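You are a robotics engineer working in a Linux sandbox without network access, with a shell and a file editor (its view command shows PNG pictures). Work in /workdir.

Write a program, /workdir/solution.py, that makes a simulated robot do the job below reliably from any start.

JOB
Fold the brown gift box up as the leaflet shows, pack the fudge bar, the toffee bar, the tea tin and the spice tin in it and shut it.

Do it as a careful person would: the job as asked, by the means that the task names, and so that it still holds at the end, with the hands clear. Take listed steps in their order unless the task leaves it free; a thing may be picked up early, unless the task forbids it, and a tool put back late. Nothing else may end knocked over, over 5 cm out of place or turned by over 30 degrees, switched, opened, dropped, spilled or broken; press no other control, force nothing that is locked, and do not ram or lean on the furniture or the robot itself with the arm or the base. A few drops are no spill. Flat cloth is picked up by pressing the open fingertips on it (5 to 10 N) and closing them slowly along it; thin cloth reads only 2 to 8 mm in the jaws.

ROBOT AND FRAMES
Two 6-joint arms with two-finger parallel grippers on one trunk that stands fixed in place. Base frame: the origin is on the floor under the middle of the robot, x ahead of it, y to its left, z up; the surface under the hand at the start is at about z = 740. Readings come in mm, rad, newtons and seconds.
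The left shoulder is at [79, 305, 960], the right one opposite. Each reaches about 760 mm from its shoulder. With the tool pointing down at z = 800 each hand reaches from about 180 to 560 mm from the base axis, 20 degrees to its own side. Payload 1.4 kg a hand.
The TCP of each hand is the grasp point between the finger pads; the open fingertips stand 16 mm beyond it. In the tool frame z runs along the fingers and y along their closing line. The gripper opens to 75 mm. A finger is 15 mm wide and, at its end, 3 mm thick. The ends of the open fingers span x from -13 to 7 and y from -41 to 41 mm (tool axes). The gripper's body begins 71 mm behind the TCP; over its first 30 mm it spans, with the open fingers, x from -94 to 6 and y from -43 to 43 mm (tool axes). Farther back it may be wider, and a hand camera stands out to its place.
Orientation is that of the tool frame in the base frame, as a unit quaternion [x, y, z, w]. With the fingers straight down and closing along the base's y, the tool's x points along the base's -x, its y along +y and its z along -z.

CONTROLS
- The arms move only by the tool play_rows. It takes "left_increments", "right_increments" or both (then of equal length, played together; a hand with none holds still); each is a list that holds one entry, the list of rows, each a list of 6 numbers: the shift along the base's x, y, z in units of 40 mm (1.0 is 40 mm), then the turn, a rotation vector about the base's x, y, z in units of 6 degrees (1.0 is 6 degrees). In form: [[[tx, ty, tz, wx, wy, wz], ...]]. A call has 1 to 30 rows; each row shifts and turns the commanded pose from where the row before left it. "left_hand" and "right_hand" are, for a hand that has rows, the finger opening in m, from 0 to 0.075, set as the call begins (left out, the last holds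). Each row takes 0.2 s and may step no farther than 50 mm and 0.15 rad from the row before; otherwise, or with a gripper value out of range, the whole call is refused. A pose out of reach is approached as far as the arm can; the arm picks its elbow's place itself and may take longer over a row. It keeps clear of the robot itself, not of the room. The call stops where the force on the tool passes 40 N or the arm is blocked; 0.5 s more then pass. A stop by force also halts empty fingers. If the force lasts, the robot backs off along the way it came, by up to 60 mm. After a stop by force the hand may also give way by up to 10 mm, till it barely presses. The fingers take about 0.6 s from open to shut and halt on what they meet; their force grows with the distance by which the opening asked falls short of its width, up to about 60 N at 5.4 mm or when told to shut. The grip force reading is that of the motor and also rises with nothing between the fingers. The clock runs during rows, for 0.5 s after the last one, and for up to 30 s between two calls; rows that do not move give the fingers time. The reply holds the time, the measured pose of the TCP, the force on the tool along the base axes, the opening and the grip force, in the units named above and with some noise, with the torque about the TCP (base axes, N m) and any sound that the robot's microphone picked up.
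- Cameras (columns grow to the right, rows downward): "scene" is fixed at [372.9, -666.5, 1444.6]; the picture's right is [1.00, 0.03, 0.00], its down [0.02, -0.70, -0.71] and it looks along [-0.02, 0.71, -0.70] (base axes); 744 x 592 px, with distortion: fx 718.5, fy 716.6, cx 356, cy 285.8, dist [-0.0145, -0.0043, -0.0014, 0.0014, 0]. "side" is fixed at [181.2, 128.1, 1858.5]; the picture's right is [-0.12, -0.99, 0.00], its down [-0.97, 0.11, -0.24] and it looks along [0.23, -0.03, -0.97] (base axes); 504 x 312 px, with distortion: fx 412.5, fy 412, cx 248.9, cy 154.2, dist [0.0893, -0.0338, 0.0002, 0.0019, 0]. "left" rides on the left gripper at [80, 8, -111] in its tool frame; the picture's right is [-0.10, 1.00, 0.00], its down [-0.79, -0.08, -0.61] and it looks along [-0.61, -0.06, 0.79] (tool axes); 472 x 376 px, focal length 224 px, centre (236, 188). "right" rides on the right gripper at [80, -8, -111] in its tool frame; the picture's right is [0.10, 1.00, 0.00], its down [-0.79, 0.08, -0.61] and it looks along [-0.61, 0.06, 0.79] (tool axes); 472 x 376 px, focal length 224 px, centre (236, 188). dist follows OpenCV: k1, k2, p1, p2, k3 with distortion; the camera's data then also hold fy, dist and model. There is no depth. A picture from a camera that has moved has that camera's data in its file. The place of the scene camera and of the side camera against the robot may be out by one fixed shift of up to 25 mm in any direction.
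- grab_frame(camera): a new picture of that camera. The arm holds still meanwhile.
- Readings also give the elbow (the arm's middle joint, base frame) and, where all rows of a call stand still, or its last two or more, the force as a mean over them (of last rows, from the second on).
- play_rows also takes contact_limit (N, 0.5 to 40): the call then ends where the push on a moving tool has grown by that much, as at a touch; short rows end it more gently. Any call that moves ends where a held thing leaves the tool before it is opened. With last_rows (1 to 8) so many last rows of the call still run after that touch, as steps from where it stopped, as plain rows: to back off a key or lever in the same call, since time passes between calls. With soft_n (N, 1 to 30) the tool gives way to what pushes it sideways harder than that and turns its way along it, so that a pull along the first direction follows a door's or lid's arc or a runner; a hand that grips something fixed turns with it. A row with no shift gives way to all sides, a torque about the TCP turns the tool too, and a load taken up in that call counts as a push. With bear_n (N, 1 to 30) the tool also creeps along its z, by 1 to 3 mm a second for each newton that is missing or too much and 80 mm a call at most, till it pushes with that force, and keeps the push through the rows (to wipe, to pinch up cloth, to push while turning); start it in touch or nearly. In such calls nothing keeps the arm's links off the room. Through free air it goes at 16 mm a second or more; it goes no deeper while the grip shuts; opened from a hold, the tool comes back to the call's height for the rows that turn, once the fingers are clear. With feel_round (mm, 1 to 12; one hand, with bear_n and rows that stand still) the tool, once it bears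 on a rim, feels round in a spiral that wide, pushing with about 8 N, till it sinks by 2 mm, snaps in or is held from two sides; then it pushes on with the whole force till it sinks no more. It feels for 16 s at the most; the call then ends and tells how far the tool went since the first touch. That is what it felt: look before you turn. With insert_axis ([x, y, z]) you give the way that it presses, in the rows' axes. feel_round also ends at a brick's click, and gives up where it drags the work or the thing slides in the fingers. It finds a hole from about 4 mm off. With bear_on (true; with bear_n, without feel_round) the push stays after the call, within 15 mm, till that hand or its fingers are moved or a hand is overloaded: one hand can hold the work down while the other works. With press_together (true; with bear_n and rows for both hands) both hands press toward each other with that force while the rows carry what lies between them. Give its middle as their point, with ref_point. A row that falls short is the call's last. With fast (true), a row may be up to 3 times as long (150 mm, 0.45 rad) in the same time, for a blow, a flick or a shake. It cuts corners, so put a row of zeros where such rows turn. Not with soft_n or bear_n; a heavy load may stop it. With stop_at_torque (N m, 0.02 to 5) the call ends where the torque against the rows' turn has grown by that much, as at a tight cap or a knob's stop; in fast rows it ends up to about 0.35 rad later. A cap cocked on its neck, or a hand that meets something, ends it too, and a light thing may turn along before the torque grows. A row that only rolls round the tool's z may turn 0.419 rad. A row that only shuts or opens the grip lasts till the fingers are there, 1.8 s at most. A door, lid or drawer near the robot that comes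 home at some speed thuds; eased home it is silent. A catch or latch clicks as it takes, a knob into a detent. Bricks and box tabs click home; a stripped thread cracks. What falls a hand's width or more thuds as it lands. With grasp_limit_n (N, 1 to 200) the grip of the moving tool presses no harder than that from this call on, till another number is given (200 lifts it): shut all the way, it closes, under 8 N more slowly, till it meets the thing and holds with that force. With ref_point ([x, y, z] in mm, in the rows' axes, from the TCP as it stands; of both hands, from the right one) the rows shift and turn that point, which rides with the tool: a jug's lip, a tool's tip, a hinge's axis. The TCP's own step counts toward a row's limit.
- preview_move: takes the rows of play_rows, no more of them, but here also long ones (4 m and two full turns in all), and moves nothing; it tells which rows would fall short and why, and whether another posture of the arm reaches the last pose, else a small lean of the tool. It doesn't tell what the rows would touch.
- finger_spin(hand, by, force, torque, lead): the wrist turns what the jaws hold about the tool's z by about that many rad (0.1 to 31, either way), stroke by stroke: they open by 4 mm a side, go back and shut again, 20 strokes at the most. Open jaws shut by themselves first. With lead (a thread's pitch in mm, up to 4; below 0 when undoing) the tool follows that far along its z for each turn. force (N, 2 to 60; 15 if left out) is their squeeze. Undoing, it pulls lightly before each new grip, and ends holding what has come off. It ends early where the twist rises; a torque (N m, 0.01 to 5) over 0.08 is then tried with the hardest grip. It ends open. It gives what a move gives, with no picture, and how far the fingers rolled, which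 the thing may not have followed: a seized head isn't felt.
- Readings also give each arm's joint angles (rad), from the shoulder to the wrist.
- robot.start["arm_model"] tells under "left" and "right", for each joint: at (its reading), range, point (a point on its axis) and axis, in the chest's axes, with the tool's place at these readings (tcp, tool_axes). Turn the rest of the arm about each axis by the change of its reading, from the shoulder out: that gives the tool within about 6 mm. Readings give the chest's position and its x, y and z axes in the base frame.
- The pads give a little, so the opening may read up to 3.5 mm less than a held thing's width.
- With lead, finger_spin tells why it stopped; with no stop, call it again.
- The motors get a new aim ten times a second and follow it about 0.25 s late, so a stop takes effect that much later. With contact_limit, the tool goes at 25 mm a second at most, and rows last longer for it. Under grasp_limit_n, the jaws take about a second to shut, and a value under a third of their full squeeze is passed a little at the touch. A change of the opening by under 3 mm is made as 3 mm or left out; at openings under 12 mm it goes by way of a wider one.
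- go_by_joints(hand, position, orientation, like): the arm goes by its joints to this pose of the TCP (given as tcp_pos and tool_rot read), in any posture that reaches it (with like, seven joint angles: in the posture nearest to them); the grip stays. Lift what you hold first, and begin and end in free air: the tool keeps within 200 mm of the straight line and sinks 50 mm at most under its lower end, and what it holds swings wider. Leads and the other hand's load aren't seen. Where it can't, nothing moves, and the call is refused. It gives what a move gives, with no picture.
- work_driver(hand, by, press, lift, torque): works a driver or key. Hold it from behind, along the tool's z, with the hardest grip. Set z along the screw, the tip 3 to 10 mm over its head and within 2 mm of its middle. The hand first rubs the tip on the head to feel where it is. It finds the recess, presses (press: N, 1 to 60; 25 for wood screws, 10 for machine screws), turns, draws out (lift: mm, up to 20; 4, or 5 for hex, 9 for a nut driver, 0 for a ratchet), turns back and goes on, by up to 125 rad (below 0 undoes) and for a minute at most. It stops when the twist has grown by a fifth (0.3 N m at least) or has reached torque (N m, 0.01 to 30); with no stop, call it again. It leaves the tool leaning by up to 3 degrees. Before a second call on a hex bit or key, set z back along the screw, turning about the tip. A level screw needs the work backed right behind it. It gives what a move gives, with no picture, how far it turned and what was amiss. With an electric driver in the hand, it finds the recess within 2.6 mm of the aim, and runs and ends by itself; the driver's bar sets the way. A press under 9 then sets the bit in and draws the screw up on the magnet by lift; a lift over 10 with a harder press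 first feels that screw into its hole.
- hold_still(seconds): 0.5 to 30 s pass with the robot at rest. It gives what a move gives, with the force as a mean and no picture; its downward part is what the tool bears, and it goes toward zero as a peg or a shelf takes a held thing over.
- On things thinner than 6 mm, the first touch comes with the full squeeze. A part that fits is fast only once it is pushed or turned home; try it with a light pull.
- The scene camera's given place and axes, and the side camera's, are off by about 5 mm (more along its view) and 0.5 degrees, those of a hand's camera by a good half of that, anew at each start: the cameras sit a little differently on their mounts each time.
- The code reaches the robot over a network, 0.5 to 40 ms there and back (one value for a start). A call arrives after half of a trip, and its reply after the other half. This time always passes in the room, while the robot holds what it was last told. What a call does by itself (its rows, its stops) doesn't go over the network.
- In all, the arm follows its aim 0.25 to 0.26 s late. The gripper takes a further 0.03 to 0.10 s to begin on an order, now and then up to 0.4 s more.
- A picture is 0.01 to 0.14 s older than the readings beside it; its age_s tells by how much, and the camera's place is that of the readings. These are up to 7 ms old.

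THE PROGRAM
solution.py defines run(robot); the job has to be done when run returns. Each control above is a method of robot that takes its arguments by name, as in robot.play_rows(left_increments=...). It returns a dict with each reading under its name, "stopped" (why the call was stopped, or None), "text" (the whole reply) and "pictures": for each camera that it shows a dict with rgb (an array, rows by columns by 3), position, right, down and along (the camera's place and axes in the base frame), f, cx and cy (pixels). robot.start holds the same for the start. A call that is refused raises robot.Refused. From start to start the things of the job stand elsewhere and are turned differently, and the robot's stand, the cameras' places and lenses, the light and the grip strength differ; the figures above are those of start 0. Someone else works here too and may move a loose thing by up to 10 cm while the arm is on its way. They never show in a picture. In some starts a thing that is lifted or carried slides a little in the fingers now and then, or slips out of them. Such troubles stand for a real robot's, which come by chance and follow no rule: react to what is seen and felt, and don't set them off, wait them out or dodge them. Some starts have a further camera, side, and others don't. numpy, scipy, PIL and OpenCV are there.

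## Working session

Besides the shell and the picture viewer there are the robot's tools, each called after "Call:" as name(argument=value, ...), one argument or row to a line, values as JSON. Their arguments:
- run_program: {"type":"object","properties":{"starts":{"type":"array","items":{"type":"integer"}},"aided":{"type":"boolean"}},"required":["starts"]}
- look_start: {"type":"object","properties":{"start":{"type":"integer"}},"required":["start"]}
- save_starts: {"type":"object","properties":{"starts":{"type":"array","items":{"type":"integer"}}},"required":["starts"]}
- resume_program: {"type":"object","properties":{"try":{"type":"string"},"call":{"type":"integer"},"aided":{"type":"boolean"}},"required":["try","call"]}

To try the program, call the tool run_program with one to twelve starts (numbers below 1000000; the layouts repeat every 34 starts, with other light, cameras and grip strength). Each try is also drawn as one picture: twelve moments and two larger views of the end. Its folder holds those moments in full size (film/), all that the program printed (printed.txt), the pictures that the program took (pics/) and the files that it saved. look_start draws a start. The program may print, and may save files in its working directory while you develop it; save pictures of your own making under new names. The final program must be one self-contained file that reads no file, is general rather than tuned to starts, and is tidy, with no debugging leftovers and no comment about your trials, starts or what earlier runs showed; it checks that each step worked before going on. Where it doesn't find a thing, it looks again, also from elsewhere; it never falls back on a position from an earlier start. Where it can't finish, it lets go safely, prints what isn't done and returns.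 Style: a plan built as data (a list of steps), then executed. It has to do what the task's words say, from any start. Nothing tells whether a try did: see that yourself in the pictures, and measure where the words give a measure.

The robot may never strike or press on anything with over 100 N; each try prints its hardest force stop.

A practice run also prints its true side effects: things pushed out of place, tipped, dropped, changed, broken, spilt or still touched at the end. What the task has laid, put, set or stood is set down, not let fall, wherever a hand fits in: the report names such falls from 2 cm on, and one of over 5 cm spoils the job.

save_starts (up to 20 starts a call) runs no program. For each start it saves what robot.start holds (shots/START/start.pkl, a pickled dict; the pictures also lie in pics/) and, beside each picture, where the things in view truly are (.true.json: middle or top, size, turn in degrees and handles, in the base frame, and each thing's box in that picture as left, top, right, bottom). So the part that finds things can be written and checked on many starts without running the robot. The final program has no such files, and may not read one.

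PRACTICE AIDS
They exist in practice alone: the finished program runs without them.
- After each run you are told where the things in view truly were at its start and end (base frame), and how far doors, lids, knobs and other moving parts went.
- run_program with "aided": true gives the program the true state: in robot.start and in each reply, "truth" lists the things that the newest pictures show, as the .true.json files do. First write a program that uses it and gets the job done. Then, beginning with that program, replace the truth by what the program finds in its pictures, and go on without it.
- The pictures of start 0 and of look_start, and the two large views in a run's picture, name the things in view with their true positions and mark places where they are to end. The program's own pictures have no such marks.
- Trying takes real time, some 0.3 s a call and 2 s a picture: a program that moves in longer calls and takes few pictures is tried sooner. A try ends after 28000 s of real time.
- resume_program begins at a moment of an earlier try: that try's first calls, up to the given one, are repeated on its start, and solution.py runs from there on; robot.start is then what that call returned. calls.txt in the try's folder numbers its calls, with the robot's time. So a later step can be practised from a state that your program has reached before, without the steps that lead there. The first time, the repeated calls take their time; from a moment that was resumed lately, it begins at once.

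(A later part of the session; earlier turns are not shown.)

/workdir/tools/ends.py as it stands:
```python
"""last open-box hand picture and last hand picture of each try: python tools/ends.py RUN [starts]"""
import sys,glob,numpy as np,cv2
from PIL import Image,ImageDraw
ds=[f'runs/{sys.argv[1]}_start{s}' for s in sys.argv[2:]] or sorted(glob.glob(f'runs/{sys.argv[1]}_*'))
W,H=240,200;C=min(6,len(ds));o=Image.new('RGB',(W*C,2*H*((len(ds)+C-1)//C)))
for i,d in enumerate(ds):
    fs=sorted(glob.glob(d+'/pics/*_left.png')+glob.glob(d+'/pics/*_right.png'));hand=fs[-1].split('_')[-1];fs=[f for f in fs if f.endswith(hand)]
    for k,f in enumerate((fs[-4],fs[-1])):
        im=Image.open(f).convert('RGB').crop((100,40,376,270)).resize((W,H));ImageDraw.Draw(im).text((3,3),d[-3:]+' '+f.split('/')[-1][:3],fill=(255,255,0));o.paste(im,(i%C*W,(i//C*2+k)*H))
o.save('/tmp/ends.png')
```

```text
truly, at the start (base frame, mm): brown gift box middle [392.0, 22.0, 741.0], turned 170.0 degrees; fudge bar middle [337.0, 372.0, 751.0], turned -130.0 degrees; brown gift box inside top [392.0, 20.0, 743.0], turned 170.0 degrees; toffee bar middle [591.0, -284.0, 751.0], turned 40.0 degrees; tea tin middle [390.0, 271.0, 751.0], turned 16.0 degrees; spice tin middle [385.0, -361.0, 751.0], turned 137.0 degrees; brown gift box lid middle [357.0, -179.0, 741.0], turned to 0.0 degrees (shut 90.0, open 0.0); brown gift box right front ear middle [302.0, 144.0, 741.0], turned to -0.0 degrees (shut 90.0, open 0.0); brown gift box right side middle [284.0, 41.0, 741.0], turned to -0.0 degrees (shut 90.0, open 0.0); brown gift box back wall middle [374.0, -81.0, 741.0], turned to -0.0 degrees (shut 90.0, open 0.0); brown gift box left lid wing middle [454.0, -200.0, 741.0], turned to 0.0 degrees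 (shut 90.0, open 0.0); brown gift box front wall middle [410.0, 125.0, 741.0], turned to -0.0 degrees (shut 90.0, open 0.0); brown gift box right lid wing middle [259.0, -165.0, 741.0], turned to 0.0 degrees (shut 90.0, open 0.0); brown gift box lid flap middle [340.0, -273.0, 741.0], turned to 0.0 degrees (shut 90.0, open 0.0); brown gift box wall top middle [415.0, 154.0, 741.0], turned to -0.0 degrees (shut 90.0, open 0.0); brown gift box inner wall middle [420.0, 182.0, 741.0], turned to -0.0 degrees (shut 90.0, open 0.0)
truly, at the end (base frame, mm): brown gift box middle [390.0, 29.0, 741.0], turned -179.0 degrees; fudge bar middle [355.0, 57.0, 754.0], turned 91.0 degrees; brown gift box inside top [390.0, 28.0, 743.0], turned -179.0 degrees; tea tin middle [424.0, 64.0, 754.0], turned -65.0 degrees; spice tin middle [353.0, -15.0, 754.0], turned -124.0 degrees; brown gift box wall top middle [389.0, 105.0, 793.0], turned to 89.3 degrees (shut 90.0, open 0.0); brown gift box right front ear middle [334.0, 105.0, 767.0], turned to 89.6 degrees (shut 90.0, open 0.0); brown gift box front wall middle [389.0, 109.0, 767.0], turned to 89.4 degrees (shut 90.0, open 0.0); brown gift box lid flap middle [389.0, 97.0, 773.0], turned to 87.8 degrees (shut 90.0, open 0.0); brown gift box inner wall middle [389.0, 101.0, 767.0], turned to 89.9 degrees (shut 90.0, open 0.0); brown gift box left front ear middle [443.0, 106.0, 767.0], turned to 89.6 degrees (shut 90.0, open 0.0); brown gift box right back ear middle [335.0, -47.0, 767.0], turned to 89.5 degrees (shut 90.0, open 0.0); brown gift box back wall middle [390.0, -51.0, 767.0], turned to 87.5 degrees (shut 90.0, open 0.0); brown gift box lid middle [390.0, 22.0, 793.0], turned to 91.8 degrees (shut 90.0, open 0.0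); brown gift box right lid wing middle [311.0, 25.0, 774.0], turned to 92.9 degrees (shut 90.0, open 0.0); brown gift box right side middle [306.0, 28.0, 767.0], turned to 90.5 degrees (shut 90.0, open 0.0)
truly, parts that move: brown gift box lid turns from 90 (shut) to 0 (open) degrees: 0 at the start, -3.4 to 92.1 on the way, 91.8 at the end; brown gift box right front ear turns from 90 (shut) to 0 (open) degrees: -0 at the start, -78 to 170 on the way, 89.6 at the end; brown gift box right side turns from 90 (shut) to 0 (open) degrees: -0 at the start, -0 to 161 on the way, 90.5 at the end; brown gift box back wall turns from 90 (shut) to 0 (open) degrees: -0 at the start, -1.7 to 90.5 on the way, 87.5 at the end; brown gift box left lid wing turns from 90 (shut) to 0 (open) degrees: 0 at the start, 0 to 172 on the way, 93.5 at the end; brown gift box front wall turns from 90 (shut) to 0 (open) degrees: -0 at the start, -0 to 90.5 on the way, 89.4 at the end; brown gift box right lid wing turns from 90 (shut) to 0 (open) degrees: 0 at the start, 0 to 172 on the way, 92.9 at the end; brown gift box lid flap turns from 90 (shut) to 0 (open) degrees: 0 at the start, 0 to 134.4 on the way, 87.8 at the end
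The box is folded, packed and shut.

start 305: the program ran to its end; ended at 1008 s after 674 calls; force stops 1, the hardest at 40 N; side effects: none; picture: runs/095_start305/film.png
truly, at the start (base frame, mm): brown gift box middle [447.0, -149.0, 741.0], turned 17.0 degrees; fudge bar middle [290.0, 205.0, 751.0], turned 177.0 degrees; brown gift box inside top [447.0, -147.0, 743.0], turned 17.0 degrees; toffee bar middle [212.0, -143.0, 751.0], turned 128.0 degrees; tea tin middle [267.0, 280.0, 751.0], turned -176.0 degrees; spice tin middle [227.0, -434.0, 751.0], turned -93.0 degrees; brown gift box left front ear middle [372.0, -281.0, 741.0], turned to -0.0 degrees (shut 90.0, open 0.0); brown gift box left side middle [342.0, -180.0, 741.0], turned to -0.0 degrees (shut 90.0, open 0.0); brown gift box left lid wing middle [293.0, 22.0, 741.0], turned to 0.0 degrees (shut 90.0, open 0.0); brown gift box front wall middle [477.0, -250.0, 741.0], turned to -0.0 degrees (shut 90.0, open 0.0); brown gift box left back ear middle [313.0, -80.0, 741.0], turned to 0.0 degrees (shut 90.0, open 0.0); brown gift box wall top middle [485.0, -277.0, 741.0], turned to -0.0 degrees (shut 90.0, open 0.0); brown gift box lid flap middle [362.0, 138.0, 741.0], turned to 0.0 degrees (shut 90.0, open 0.0); brown gift box inner wall middle [493.0, -304.0, 741.0], turned to -0.0 degrees (shut 90.0, open 0.0); brown gift box lid middle [389.0, 47.0, 741.0], turned to 0.0 degrees (shut 90.0, open 0.0); brown gift box back wall middle [418.0, -49.0, 741.0], turned to -0.0 degrees (shut 90.0, open 0.0)
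truly, at the end (base frame, mm): brown gift box middle [384.0, -33.0, 741.0], turned 0.0 degrees; fudge bar middle [418.0, 2.0, 754.0], turned 90.0 degrees; brown gift box inside top [384.0, -31.0, 743.0], turned 0.0 degrees; toffee bar middle [346.0, -62.0, 754.0], turned -90.0 degrees; tea tin middle [347.0, 7.0, 754.0], turned 161.0 degrees; spice tin middle [419.0, -66.0, 754.0], turned 34.0 degrees; brown gift box wall top middle [384.0, -109.0, 793.0], turned to 88.9 degrees (shut 90.0, open 0.0); brown gift box left front ear middle [329.0, -109.0, 767.0], turned to 89.6 degrees (shut 90.0, open 0.0); brown gift box front wall middle [384.0, -112.0, 767.0], turned to 89.4 degrees (shut 90.0, open 0.0); brown gift box lid flap middle [384.0, -101.0, 773.0], turned to 87.8 degrees (shut 90.0, open 0.0); brown gift box inner wall middle [384.0, -105.0, 767.0], turned to 90.3 degrees (shut 90.0, open 0.0); brown gift box right front ear middle [438.0, -109.0, 767.0], turned to 89.6 degrees (shut 90.0, open 0.0); brown gift box left back ear middle [329.0, 43.0, 767.0], turned to 89.5 degrees (shut 90.0, open 0.0); brown gift box back wall middle [384.0, 47.0, 767.0], turned to 87.5 degrees (shut 90.0, open 0.0); brown gift box lid middle [384.0, -26.0, 793.0], turned to 91.8 degrees (shut 90.0, open 0.0); brown gift box left lid wing middle [305.0, -29.0, 774.0], turned to 90.4 degrees (shut 90.0, open 0.0)
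truly, parts that move: brown gift box left front ear turns from 90 (shut) to 0 (open) degrees: -0 at the start, -76.8 to 170.5 on the way, 89.6 at the end; brown gift box left side turns from 90 (shut) to 0 (open) degrees: -0 at the start, -0 to 160.6 on the way, 90.3 at the end; brown gift box left lid wing turns from 90 (shut) to 0 (open) degrees: 0 at the start, 0 to 172 on the way, 90.4 at the end; brown gift box front wall turns from 90 (shut) to 0 (open) degrees: -0 at the start, -0 to 90.5 on the way, 89.4 at the end; brown gift box left back ear turns from 90 (shut) to 0 (open) degrees: 0 at the start, -76.7 to 171.1 on the way, 89.5 at the end; brown gift box wall top turns from 90 (shut) to 0 (open) degrees: -0 at the start, -0 to 97.3 on the way, 88.9 at the end; brown gift box lid flap turns from 90 (shut) to 0 (open) degrees: 0 at the start, 0 to 135.1 on the way, 87.8 at the end; brown gift box inner wall turns from 90 (shut) to 0 (open) degrees: -0 at the start, -0 to 113.5 on the way, 90.3 at the end
The box is folded, packed and shut.

start 306: the program ran to its end; ended at 965 s after 629 calls; force stops 0; side effects: none; picture: runs/095_start306/film.png
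truly, at the start (base frame, mm): brown gift box middle [383.0, 165.0, 741.0], turned -34.0 degrees; fudge bar middle [575.0, 563.0, 751.0], turned -112.0 degrees; brown gift box inside top [384.0, 166.0, 743.0], turned -34.0 degrees; toffee bar middle [362.0, -268.0, 751.0], turned 152.0 degrees; tea tin middle [342.0, 510.0, 751.0], turned 132.0 degrees; spice tin middle [546.0, -61.0, 751.0], turned 29.0 degrees; brown gift box left back ear middle [351.0, 313.0, 741.0], turned to 0.0 degrees (shut 90.0, open 0.0); brown gift box left side middle [292.0, 227.0, 741.0], turned to -0.0 degrees (shut 90.0, open 0.0); brown gift box back wall middle [442.0, 251.0, 741.0], turned to -0.0 degrees (shut 90.0, open 0.0); brown gift box left lid wing middle [418.0, 392.0, 741.0], turned to 0.0 degrees (shut 90.0, open 0.0); brown gift box lid middle [498.0, 334.0, 741.0], turned to 0.0 degrees (shut 90.0, open 0.0); brown gift box left front ear middle [233.0, 140.0, 741.0], turned to -0.0 degrees (shut 90.0, open 0.0); brown gift box front wall middle [324.0, 79.0, 741.0], turned to -0.0 degrees (shut 90.0, open 0.0); brown gift box right back ear middle [532.0, 189.0, 741.0], turned to 0.0 degrees (shut 90.0, open 0.0); brown gift box right side middle [473.0, 103.0, 741.0], turned to -0.0 degrees (shut 90.0, open 0.0); brown gift box wall top middle [307.0, 55.0, 741.0], turned to -0.0 degrees (shut 90.0, open 0.0)
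truly, at the end (base frame, mm): brown gift box middle [384.0, -31.0, 741.0], turned 0.0 degrees; fudge bar middle [419.0, 4.0, 754.0], turned 90.0 degrees; brown gift box inside top [384.0, -29.0, 743.0], turned 0.0 degrees; toffee bar middle [348.0, -60.0, 754.0], turned -90.0 degrees; tea tin middle [347.0, 9.0, 754.0], turned 10.0 degrees; spice tin middle [419.0, -64.0, 754.0], turned 87.0 degrees; brown gift box wall top middle [384.0, -107.0, 793.0], turned to 89.8 degrees (shut 90.0, open 0.0); brown gift box left front ear middle [329.0, -107.0, 767.0], turned to 89.6 degrees (shut 90.0, open 0.0); brown gift box front wall middle [384.0, -110.0, 767.0], turned to 89.4 degrees (shut 90.0, open 0.0); brown gift box lid flap middle [384.0, -99.0, 774.0], turned to 87.8 degrees (shut 90.0, open 0.0); brown gift box inner wall middle [384.0, -103.0, 767.0], turned to 89.4 degrees (shut 90.0, open 0.0); brown gift box right front ear middle [438.0, -107.0, 767.0], turned to 89.6 degrees (shut 90.0, open 0.0); brown gift box left back ear middle [328.0, 45.0, 767.0], turned to 89.5 degrees (shut 90.0, open 0.0); brown gift box back wall middle [384.0, 49.0, 767.0], turned to 87.5 degrees (shut 90.0, open 0.0); brown gift box lid middle [384.0, -24.0, 794.0], turned to 91.7 degrees (shut 90.0, open 0.0); brown gift box left lid wing middle [305.0, -27.0, 774.0], turned to 92.7 degrees (shut 90.0, open 0.0)
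truly, parts that move: brown gift box left back ear turns from 90 (shut) to 0 (open) degrees: 0 at the start, -78.3 to 171.8 on the way, 89.5 at the end; brown gift box left side turns from 90 (shut) to 0 (open) degrees: -0 at the start, -0 to 161.1 on the way, 89.9 at the end; brown gift box back wall turns from 90 (shut) to 0 (open) degrees: -0 at the start, -1.7 to 90.5 on the way, 87.5 at the end; brown gift box left lid wing turns from 90 (shut) to 0 (open) degrees: 0 at the start, 0 to 172 on the way, 92.7 at the end; brown gift box lid turns from 90 (shut) to 0 (open) degrees: 0 at the start, -1.9 to 93.8 on the way, 91.7 at the end; brown gift box left front ear turns from 90 (shut) to 0 (open) degrees: -0 at the start, -78.3 to 169 on the way, 89.6 at the end; brown gift box front wall turns from 90 (shut) to 0 (open) degrees: -0 at the start, -0 to 90.5 on the way, 89.4 at the end; brown gift box right back ear turns from 90 (shut) to 0 (open) degrees: 0 at the start, -75.2 to 172 on the way, 89.5 at the end
make room: the right hand was held up
The box is folded, packed and shut.

start 307: the program ran to its end; ended at 1010 s after 676 calls; force stops 1, the hardest at 40 N; side effects: none; picture: runs/095_start307/film.png
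truly, at the start (base frame, mm): brown gift box middle [458.0, -47.0, 741.0], turned 164.0 degrees; fudge bar middle [434.0, 311.0, 751.0], turned -178.0 degrees; brown gift box inside top [457.0, -49.0, 743.0], turned 164.0 degrees; toffee bar middle [523.0, -346.0, 751.0], turned 19.0 degrees; tea tin middle [653.0, 342.0, 751.0], turned 160.0 degrees; spice tin middle [677.0, -462.0, 751.0], turned -175.0 degrees; brown gift box right front ear middle [381.0, 84.0, 741.0], turned to -0.0 degrees (shut 90.0, open 0.0); brown gift box right side middle [352.0, -17.0, 741.0], turned to -0.0 degrees (shut 90.0, open 0.0); brown gift box front wall middle [486.0, 54.0, 741.0], turned to -0.0 degrees (shut 90.0, open 0.0); brown gift box wall top middle [494.0, 81.0, 741.0], turned to -0.0 degrees (shut 90.0, open 0.0); brown gift box inner wall middle [502.0, 109.0, 741.0], turned to -0.0 degrees (shut 90.0, open 0.0); brown gift box right back ear middle [324.0, -118.0, 741.0], turned to 0.0 degrees (shut 90.0, open 0.0); brown gift box lid flap middle [376.0, -335.0, 741.0], turned to 0.0 degrees (shut 90.0, open 0.0); brown gift box back wall middle [429.0, -148.0, 741.0], turned to -0.0 degrees (shut 90.0, open 0.0); brown gift box left front ear middle [592.0, 24.0, 741.0], turned to -0.0 degrees (shut 90.0, open 0.0); brown gift box left side middle [563.0, -77.0, 741.0], turned to -0.0 degrees (shut 90.0, open 0.0)
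truly, at the end (base frame, mm): brown gift box middle [383.0, 33.0, 741.0], turned -180.0 degrees; brown gift box inside top [383.0, 31.0, 743.0], turned -180.0 degrees; toffee bar middle [418.0, -1.0, 754.0], turned 91.0 degrees; tea tin middle [420.0, 66.0, 754.0], turned 67.0 degrees; spice tin middle [348.0, -11.0, 754.0], turned -67.0 degrees; brown gift box wall top middle [383.0, 109.0, 793.0], turned to 89.3 degrees (shut 90.0, open 0.0); brown gift box right front ear middle [329.0, 109.0, 767.0], turned to 89.6 degrees (shut 90.0, open 0.0); brown gift box front wall middle [383.0, 112.0, 767.0], turned to 89.4 degrees (shut 90.0, open 0.0); brown gift box lid flap middle [383.0, 101.0, 774.0], turned to 87.9 degrees (shut 90.0, open 0.0); brown gift box inner wall middle [383.0, 105.0, 767.0], turned to 89.9 degrees (shut 90.0, open 0.0); brown gift box left front ear middle [438.0, 109.0, 767.0], turned to 89.6 degrees (shut 90.0, open 0.0); brown gift box right back ear middle [329.0, -43.0, 767.0], turned to 89.5 degrees (shut 90.0, open 0.0); brown gift box back wall middle [384.0, -47.0, 767.0], turned to 87.5 degrees (shut 90.0, open 0.0); brown gift box lid middle [383.0, 26.0, 794.0], turned to 91.7 degrees (shut 90.0, open 0.0); brown gift box right lid wing middle [305.0, 29.0, 774.0], turned to 92.0 degrees (shut 90.0, open 0.0); brown gift box right side middle [300.0, 33.0, 767.0], turned to 90.6 degrees (shut 90.0, open 0.0)
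truly, parts that move: brown gift box right front ear turns from 90 (shut) to 0 (open) degrees: -0 at the start, -76.7 to 168.5 on the way, 89.6 at the end; brown gift box right side turns from 90 (shut) to 0 (open) degrees: -0 at the start, -0 to 160.6 on the way, 90.6 at the end; brown gift box front wall turns from 90 (shut) to 0 (open) degrees: -0 at the start, -0 to 90.5 on the way, 89.4 at the end; brown gift box wall top turns from 90 (shut) to 0 (open) degrees: -0 at the start, -0 to 97.3 on the way, 89.3 at the end; brown gift box inner wall turns from 90 (shut) to 0 (open) degrees: -0 at the start, -0 to 110.1 on the way, 89.9 at the end; brown gift box right back ear turns from 90 (shut) to 0 (open) degrees: 0 at the start, -76.7 to 169.5 on the way, 89.5 at the end; brown gift box lid flap turns from 90 (shut) to 0 (open) degrees: 0 at the start, 0 to 134.2 on the way, 87.9 at the end; brown gift box back wall turns from 90 (shut) to 0 (open) degrees: -0 at the start, -1.8 to 90.5 on the way, 87.5 at the end
fold the flap: the right hand was held up
The box is folded, packed and shut.
```

```bash
cd /workdir && cmp solution.py solution_095.py && echo same && python tools/ends.py 095 301 304 307; ls runs | tail -20; cat tools/probe.py; wc -l solution.py
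```

```text
same
091_start290
091_start291
091_start292
091_start293
091_start295
092_start285
093_start285
094_start290
095_start296
095_start297
095_start298
095_start299
095_start300
095_start301
095_start302
095_start303
095_start304
095_start305
095_start306
095_start307
def run(robot):
    import pickle
    o=[robot.start]+[robot.grab_frame(camera=c) for c in('scene','left','right')]
    pickle.dump(o,open('probe.pkl','wb'))
    open('reply.txt','w').write(robot.start.get('text',''))
1660 solution.py
```

View /tmp/ends.png

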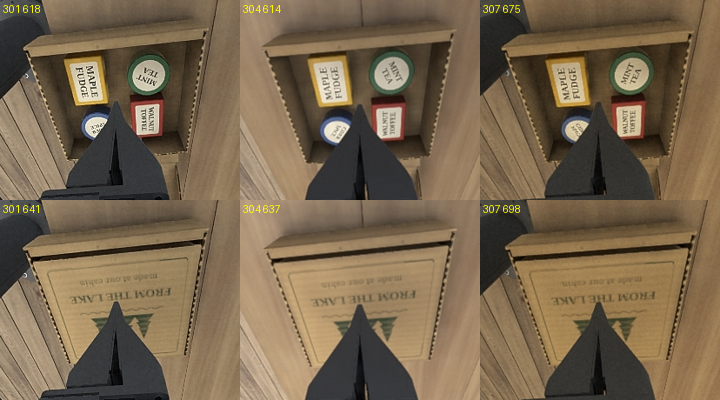

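```bash
cd /workdir && for s in 303 306; do echo == $s; cat runs/095_start$s/printed.txt; grep -n -B4 -A3 go_by_joints runs/095_start$s/calls.txt | cut -c1-200 | head -80; done
```

```text
== 303
pack the tea tin: the left hand was held up
The box is folded, packed and shut.
566-566 862.8 s play_rows
567-567 863.9 s play_rows
568-568 867.1 s play_rows
569-569 869.2 s play_rows
570:570 869.9 s go_by_joints
571:571 870.6 s go_by_joints
572-572 872.0 s play_rows
573-573 873.5 s play_rows
574-574 874.7 s play_rows
== 306
make room: the right hand was held up
The box is folded, packed and shut.
69-69 113.4 s play_rows
70-70 114.5 s play_rows
71-71 118.1 s play_rows
72-72 120.0 s play_rows
73:73 120.7 s go_by_joints
74:74 121.4 s go_by_joints
75-75 122.6 s play_rows
76-76 124.1 s play_rows
77-77 125.2 s play_rows
```

```bash
cd /workdir && cp tools/probe.py solution.py && head -3 runs/095_start303/calls.txt; sed -n 555,585p runs/095_start303/calls.txt; echo; sed -n 58,85p runs/095_start306/calls.txt; grep -n "held up" -B14 -A6 solution_095.py | head -90
```

```text
1 3.8 s play_rows
2 6.7 s play_rows
3 6.8 s grab_frame
555 848.3 s play_rows
556 850.0 s play_rows
557 851.0 s play_rows
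558 852.3 s play_rows
559 853.3 s play_rows
560 853.3 s grab_frame
561 857.4 s play_rows
562 861.0 s play_rows
563 861.0 s grab_frame
564 862.0 s play_rows
565 862.0 s grab_frame
566 862.8 s play_rows
567 863.9 s play_rows
568 867.1 s play_rows
569 869.2 s play_rows
570 869.9 s go_by_joints
571 870.6 s go_by_joints
572 872.0 s play_rows
573 873.5 s play_rows
574 874.7 s play_rows
575 876.2 s play_rows
576 879.8 s play_rows
577 881.1 s play_rows
578 881.1 s grab_frame
579 883.8 s play_rows
580 883.8 s grab_frame
581 883.8 s grab_frame
582 888.5 s play_rows
583 888.5 s grab_frame
584 889.6 s play_rows
585 889.6 s grab_frame

58 101.1 s play_rows
59 104.7 s play_rows
60 106.0 s play_rows
61 106.9 s play_rows
62 108.2 s play_rows
63 109.2 s play_rows
64 109.2 s grab_frame
65 111.3 s play_rows
66 111.3 s grab_frame
67 112.4 s play_rows
68 112.4 s grab_frame
69 113.4 s play_rows
70 114.5 s play_rows
71 118.1 s play_rows
72 120.0 s play_rows
73 120.7 s go_by_joints
74 121.4 s go_by_joints
75 122.6 s play_rows
76 124.1 s play_rows
77 125.2 s play_rows
78 126.8 s play_rows
79 131.1 s play_rows
80 132.4 s play_rows
81 132.4 s grab_frame
82 136.5 s play_rows
83 136.6 s grab_frame
84 136.6 s grab_frame
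85 141.2 s play_rows
298-                    row = arm.advance(Way(between(last.pose, goal.pose, share), last.wrench + change * share))
299-                    parts = int(max(norm(row[:3]) / 1.22, norm(row[3:]) / 1.4)) + 1
300-                    rows += [(row / parts).tolist()] * parts
301-        except Trouble:
302-            arm.goal, arm.command, arm.aim, arm.sense = before
303-            raise
304-        rows += [[0.0] * 6] * max(rest, not rows)
305-        if grip is not None:
306-            options = {arm.name + '_hand': min(grip, 75) / 1000, 'grasp_limit_n': 200, **options}
307-        for first in range(0, len(rows), 30):
308-            self.take(self.robot.play_rows(**{arm.name + '_increments': [rows[first:first + 30]]}, **options))
309-            if self.reply['stopped'] or 'out of reach' in self.reply['text']:
310-                for each in self.arms:
311-                    self.recover(each)
312:                raise Trouble(f'the {arm.name} hand was held up')
313-
314-    def recover(self, arm):
315-        """Makes the robot's commanded pose known again after a move that fell short."""
316-        here = arm.read
317-        try:
318-            self.take(self.robot.go_by_joints(hand=arm.name, position=here[:3, 3].tolist(),
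```

Call:
resume_program(
  try="095_start303",
  call=569,
  aided=true,
)

```text
start 303: the program ran to its end; ended at 869 s after 3 calls; force stops 0; side effects: gb tea was dropped, not set down; tea tin was let fall 5 cm into its place; picture: runs/096_start303/film.png
truly, at the start (base frame, mm): brown gift box middle [443.0, -77.0, 741.0], turned -156.0 degrees; fudge bar middle [290.0, 290.0, 751.0], turned 106.0 degrees; brown gift box inside top [444.0, -79.0, 743.0], turned -156.0 degrees; toffee bar middle [432.0, -444.0, 751.0], turned -179.0 degrees; tea tin middle [267.0, 110.0, 751.0], turned -142.0 degrees; spice tin middle [526.0, -572.0, 751.0], turned -21.0 degrees; brown gift box right front ear middle [300.0, -26.0, 741.0], turned to -0.0 degrees (shut 90.0, open 0.0); brown gift box inner wall middle [377.0, 71.0, 741.0], turned to -0.0 degrees (shut 90.0, open 0.0); brown gift box wall top middle [389.0, 45.0, 741.0], turned to -0.0 degrees (shut 90.0, open 0.0); brown gift box front wall middle [401.0, 18.0, 741.0], turned to -0.0 degrees (shut 90.0, open 0.0); brown gift box right back ear middle [385.0, -217.0, 741.0], turned to 0.0 degrees (shut 90.0, open 0.0); brown gift box right side middle [343.0, -122.0, 741.0], turned to -0.0 degrees (shut 90.0, open 0.0); brown gift box right lid wing middle [436.0, -307.0, 741.0], turned to 0.0 degrees (shut 90.0, open 0.0); brown gift box left front ear middle [501.0, 63.0, 741.0], turned to -0.0 degrees (shut 90.0, open 0.0); brown gift box back wall middle [485.0, -173.0, 741.0], turned to -0.0 degrees (shut 90.0, open 0.0); brown gift box lid middle [526.0, -264.0, 741.0], turned to 0.0 degrees (shut 90.0, open 0.0)
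truly, at the end (base frame, mm): brown gift box middle [381.0, 26.0, 741.0], turned -180.0 degrees; fudge bar middle [343.0, 57.0, 754.0], turned 91.0 degrees; brown gift box inside top [381.0, 24.0, 743.0], turned -180.0 degrees; toffee bar middle [413.0, -6.0, 754.0], turned -90.0 degrees; tea tin middle [438.0, 404.0, 751.0], turned -81.0 degrees; spice tin middle [526.0, -572.0, 751.0], turned -21.0 degrees; brown gift box lid flap middle [381.0, -237.0, 837.0], turned to 69.5 degrees (shut 90.0, open 0.0); brown gift box right lid wing middle [302.0, -165.0, 808.0], turned to 90.6 degrees (shut 90.0, open 0.0); brown gift box lid middle [381.0, -169.0, 789.0], turned to -0.8 degrees (shut 90.0, open 0.0); brown gift box left lid wing middle [459.0, -165.0, 808.0], turned to 96.4 degrees (shut 90.0, open 0.0); brown gift box left front ear middle [436.0, 102.0, 767.0], turned to 89.6 degrees (shut 90.0, open 0.0); brown gift box wall top middle [381.0, 102.0, 793.0], turned to 88.9 degrees (shut 90.0, open 0.0); brown gift box front wall middle [381.0, 105.0, 767.0], turned to 89.4 degrees (shut 90.0, open 0.0); brown gift box inner wall middle [381.0, 98.0, 767.0], turned to 90.3 degrees (shut 90.0, open 0.0); brown gift box right front ear middle [327.0, 102.0, 767.0], turned to 89.6 degrees (shut 90.0, open 0.0); brown gift box back wall middle [381.0, -77.0, 751.0], turned to 22.6 degrees (shut 90.0, open 0.0)
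truly, parts that move: brown gift box right front ear turns from 90 (shut) to 0 (open) degrees: -0 at the start, -78.4 to 170.2 on the way, 89.6 at the end; brown gift box inner wall turns from 90 (shut) to 0 (open) degrees: -0 at the start, -0 to 109.2 on the way, 90.3 at the end; brown gift box wall top turns from 90 (shut) to 0 (open) degrees: -0 at the start, -0 to 97.2 on the way, 88.9 at the end; brown gift box front wall turns from 90 (shut) to 0 (open) degrees: -0 at the start, -0 to 90.5 on the way, 89.4 at the end; brown gift box right back ear turns from 90 (shut) to 0 (open) degrees: 0 at the start, -78.4 to 171.9 on the way, 86.9 at the end; brown gift box right side turns from 90 (shut) to 0 (open) degrees: -0 at the start, -0 to 161.1 on the way, 90.6 at the end; brown gift box right lid wing turns from 90 (shut) to 0 (open) degrees: 0 at the start, 0 to 172 on the way, 90.6 at the end; brown gift box left front ear turns from 90 (shut) to 0 (open) degrees: -0 at the start, -77.8 to 166.3 on the way, 89.6 at the end
```

Call:
resume_program(
  try="095_start306",
  call=72,
  aided=true,
)

```text
start 306: the program ran to its end; ended at 120 s after 3 calls; force stops 0; side effects: toffee bar was let fall 2 cm into its place; picture: runs/097_start306/film.png
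truly, at the start (base frame, mm): brown gift box middle [383.0, 165.0, 741.0], turned -34.0 degrees; fudge bar middle [575.0, 563.0, 751.0], turned -112.0 degrees; brown gift box inside top [384.0, 166.0, 743.0], turned -34.0 degrees; toffee bar middle [362.0, -268.0, 751.0], turned 152.0 degrees; tea tin middle [342.0, 510.0, 751.0], turned 132.0 degrees; spice tin middle [546.0, -61.0, 751.0], turned 29.0 degrees; brown gift box left back ear middle [351.0, 313.0, 741.0], turned to 0.0 degrees (shut 90.0, open 0.0); brown gift box left side middle [292.0, 227.0, 741.0], turned to -0.0 degrees (shut 90.0, open 0.0); brown gift box back wall middle [442.0, 251.0, 741.0], turned to -0.0 degrees (shut 90.0, open 0.0); brown gift box left lid wing middle [418.0, 392.0, 741.0], turned to 0.0 degrees (shut 90.0, open 0.0); brown gift box lid middle [498.0, 334.0, 741.0], turned to 0.0 degrees (shut 90.0, open 0.0); brown gift box left front ear middle [233.0, 140.0, 741.0], turned to -0.0 degrees (shut 90.0, open 0.0); brown gift box front wall middle [324.0, 79.0, 741.0], turned to -0.0 degrees (shut 90.0, open 0.0); brown gift box right back ear middle [532.0, 189.0, 741.0], turned to 0.0 degrees (shut 90.0, open 0.0); brown gift box right side middle [473.0, 103.0, 741.0], turned to -0.0 degrees (shut 90.0, open 0.0); brown gift box wall top middle [307.0, 55.0, 741.0], turned to -0.0 degrees (shut 90.0, open 0.0)
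truly, at the end (base frame, mm): brown gift box middle [383.0, 165.0, 741.0], turned -34.0 degrees; fudge bar middle [575.0, 563.0, 751.0], turned -112.0 degrees; brown gift box inside top [384.0, 166.0, 743.0], turned -34.0 degrees; toffee bar middle [374.0, -301.0, 751.0], turned 152.0 degrees; tea tin middle [342.0, 510.0, 751.0], turned 132.0 degrees; spice tin middle [486.0, -468.0, 751.0], turned -18.0 degrees; brown gift box left back ear middle [351.0, 313.0, 741.0], turned to 0.0 degrees (shut 90.0, open 0.0); brown gift box left side middle [292.0, 227.0, 741.0], turned to -0.0 degrees (shut 90.0, open 0.0); brown gift box left lid wing middle [418.0, 392.0, 741.0], turned to 0.0 degrees (shut 90.0, open 0.0); brown gift box back wall middle [442.0, 251.0, 741.0], turned to -0.0 degrees (shut 90.0, open 0.0); brown gift box lid middle [498.0, 334.0, 741.0], turned to 0.0 degrees (shut 90.0, open 0.0); brown gift box left front ear middle [233.0, 140.0, 741.0], turned to -0.0 degrees (shut 90.0, open 0.0); brown gift box lid flap middle [552.0, 412.0, 741.0], turned to 0.0 degrees (shut 90.0, open 0.0); brown gift box right back ear middle [532.0, 189.0, 741.0], turned to 0.0 degrees (shut 90.0, open 0.0); brown gift box front wall middle [324.0, 79.0, 741.0], turned to -0.0 degrees (shut 90.0, open 0.0); brown gift box right lid wing middle [582.0, 280.0, 741.0], turned to 0.0 degrees (shut 90.0, open 0.0)
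truly, parts that move: brown gift box left back ear turns from 90 (shut) to 0 (open) degrees: 0 at the start, 0 to 0 on the way, 0 at the end; brown gift box left side turns from 90 (shut) to 0 (open) degrees: -0 at the start, -0 to -0 on the way, -0 at the end; brown gift box back wall turns from 90 (shut) to 0 (open) degrees: -0 at the start, -0 to -0 on the way, -0 at the end; brown gift box left lid wing turns from 90 (shut) to 0 (open) degrees: 0 at the start, 0 to 0 on the way, 0 at the end; brown gift box lid turns from 90 (shut) to 0 (open) degrees: 0 at the start, 0 to 0 on the way, 0 at the end; brown gift box left front ear turns from 90 (shut) to 0 (open) degrees: -0 at the start, -0 to -0 on the way, -0 at the end; brown gift box front wall turns from 90 (shut) to 0 (open) degrees: -0 at the start, -0 to -0 on the way, -0 at the end; brown gift box right back ear turns from 90 (shut) to 0 (open) degrees: 0 at the start, 0 to 0 on the way, 0 at the end
```

```bash
cd /workdir && cp solution_095.py solution.py && cmp solution.py core.py && echo restored; for d in 096_start303 097_start306; do echo == $d; cat runs/$d/reply.txt | cut -c1-300 | head -24; echo; done; python -m py_compile solution.py && echo ok; grep -nE "open\(|pickle|truth|imwrite|np\.load|\.save\(" solution.py; grep -nE "^(import|from) " solution.py
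```

```text
restored
== 096_start303
time_s: 869.2
left_tcp_pos: [436.4, 353.4, 834.6]
left_tool_rot: [0.069, 0.997, 0.019, 0.03]
left_contact_force: [0.7, 0.2, -0.2]
left_ft_torque: [-0.01, 0.05, 0.02]
left_width: 33.1
left_grip_force: 0.1
left_joint angles: [-0.101, 0.623, 0.0, 1.585, 0.867, 1.599, -0.241]
left_elbow: [232.9, 318.1, 1173.9]
right_tcp_pos: [336.2, -325.9, 949.1]
right_tool_rot: [-0.606, 0.778, 0.08, 0.148]
right_contact_force: [2.8, 0.2, 1.0]
right_ft_torque: [-0.04, 0.04, -0.04]
right_width: 75.1
right_grip_force: 0.1
right_joint angles: [-0.136, -0.045, 0.0, 1.974, 1.115, 1.246, -1.443]
right_elbow: [68.0, -301.0, 1224.1]
left joints allow a turn about the tool's z of: [1.745, -2.269]
chest position: [0.1, 0.0, 960.0]
chest axes: [[1.0, 0.0, 0.0], [0.0, 1.0, 0.0], [0.0, 0.0, 1.0]]
stopped in row 5 (left hand): the held thing left the tool; the commanded pose is now the measured one

== 097_start306
time_s: 120.0
left_tcp_pos: [327.4, 327.9, 946.2]
left_tool_rot: [0.538, 0.824, -0.105, 0.146]
left_contact_force: [0.5, -0.5, -0.1]
left_ft_torque: [0.0, 0.01, -0.02]
left_width: 75.0
left_grip_force: 0.0
left_joint angles: [-0.171, -0.033, 0.0, 1.974, 1.127, 1.216, -1.314]
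left_elbow: [71.3, 302.0, 1223.8]
right_tcp_pos: [386.5, -350.0, 798.5]
right_tool_rot: [0.264, 0.962, -0.036, 0.067]
right_contact_force: [-0.7, -0.1, 0.5]
right_ft_torque: [0.05, -0.01, 0.0]
right_width: 24.9
right_grip_force: 0.0
right_joint angles: [-0.157, 0.471, 0.0, 1.988, 0.557, 1.656, 0.374]
right_elbow: [198.0, -322.1, 1195.0]
right joints allow a turn about the tool's z of: [1.745, -2.443]
chest position: [0.0, 0.0, 960.1]
chest axes: [[1.0, 0.0, 0.0], [0.0, 1.0, 0.0], [0.0, 0.0, 1.0]]
stopped in row 4 (right hand): the held thing left the tool; the commanded pose is now the measured one

ok
2:from collections import namedtuple
3:from contextlib import suppress
4:from itertools import product
6:import cv2
7:import numpy as np
8:from scipy.ndimage import gaussian_filter1d, map_coordinates, maximum_filter1d
9:from scipy.optimize import least_squares
10:from scipy.spatial.transform import Rotation
```

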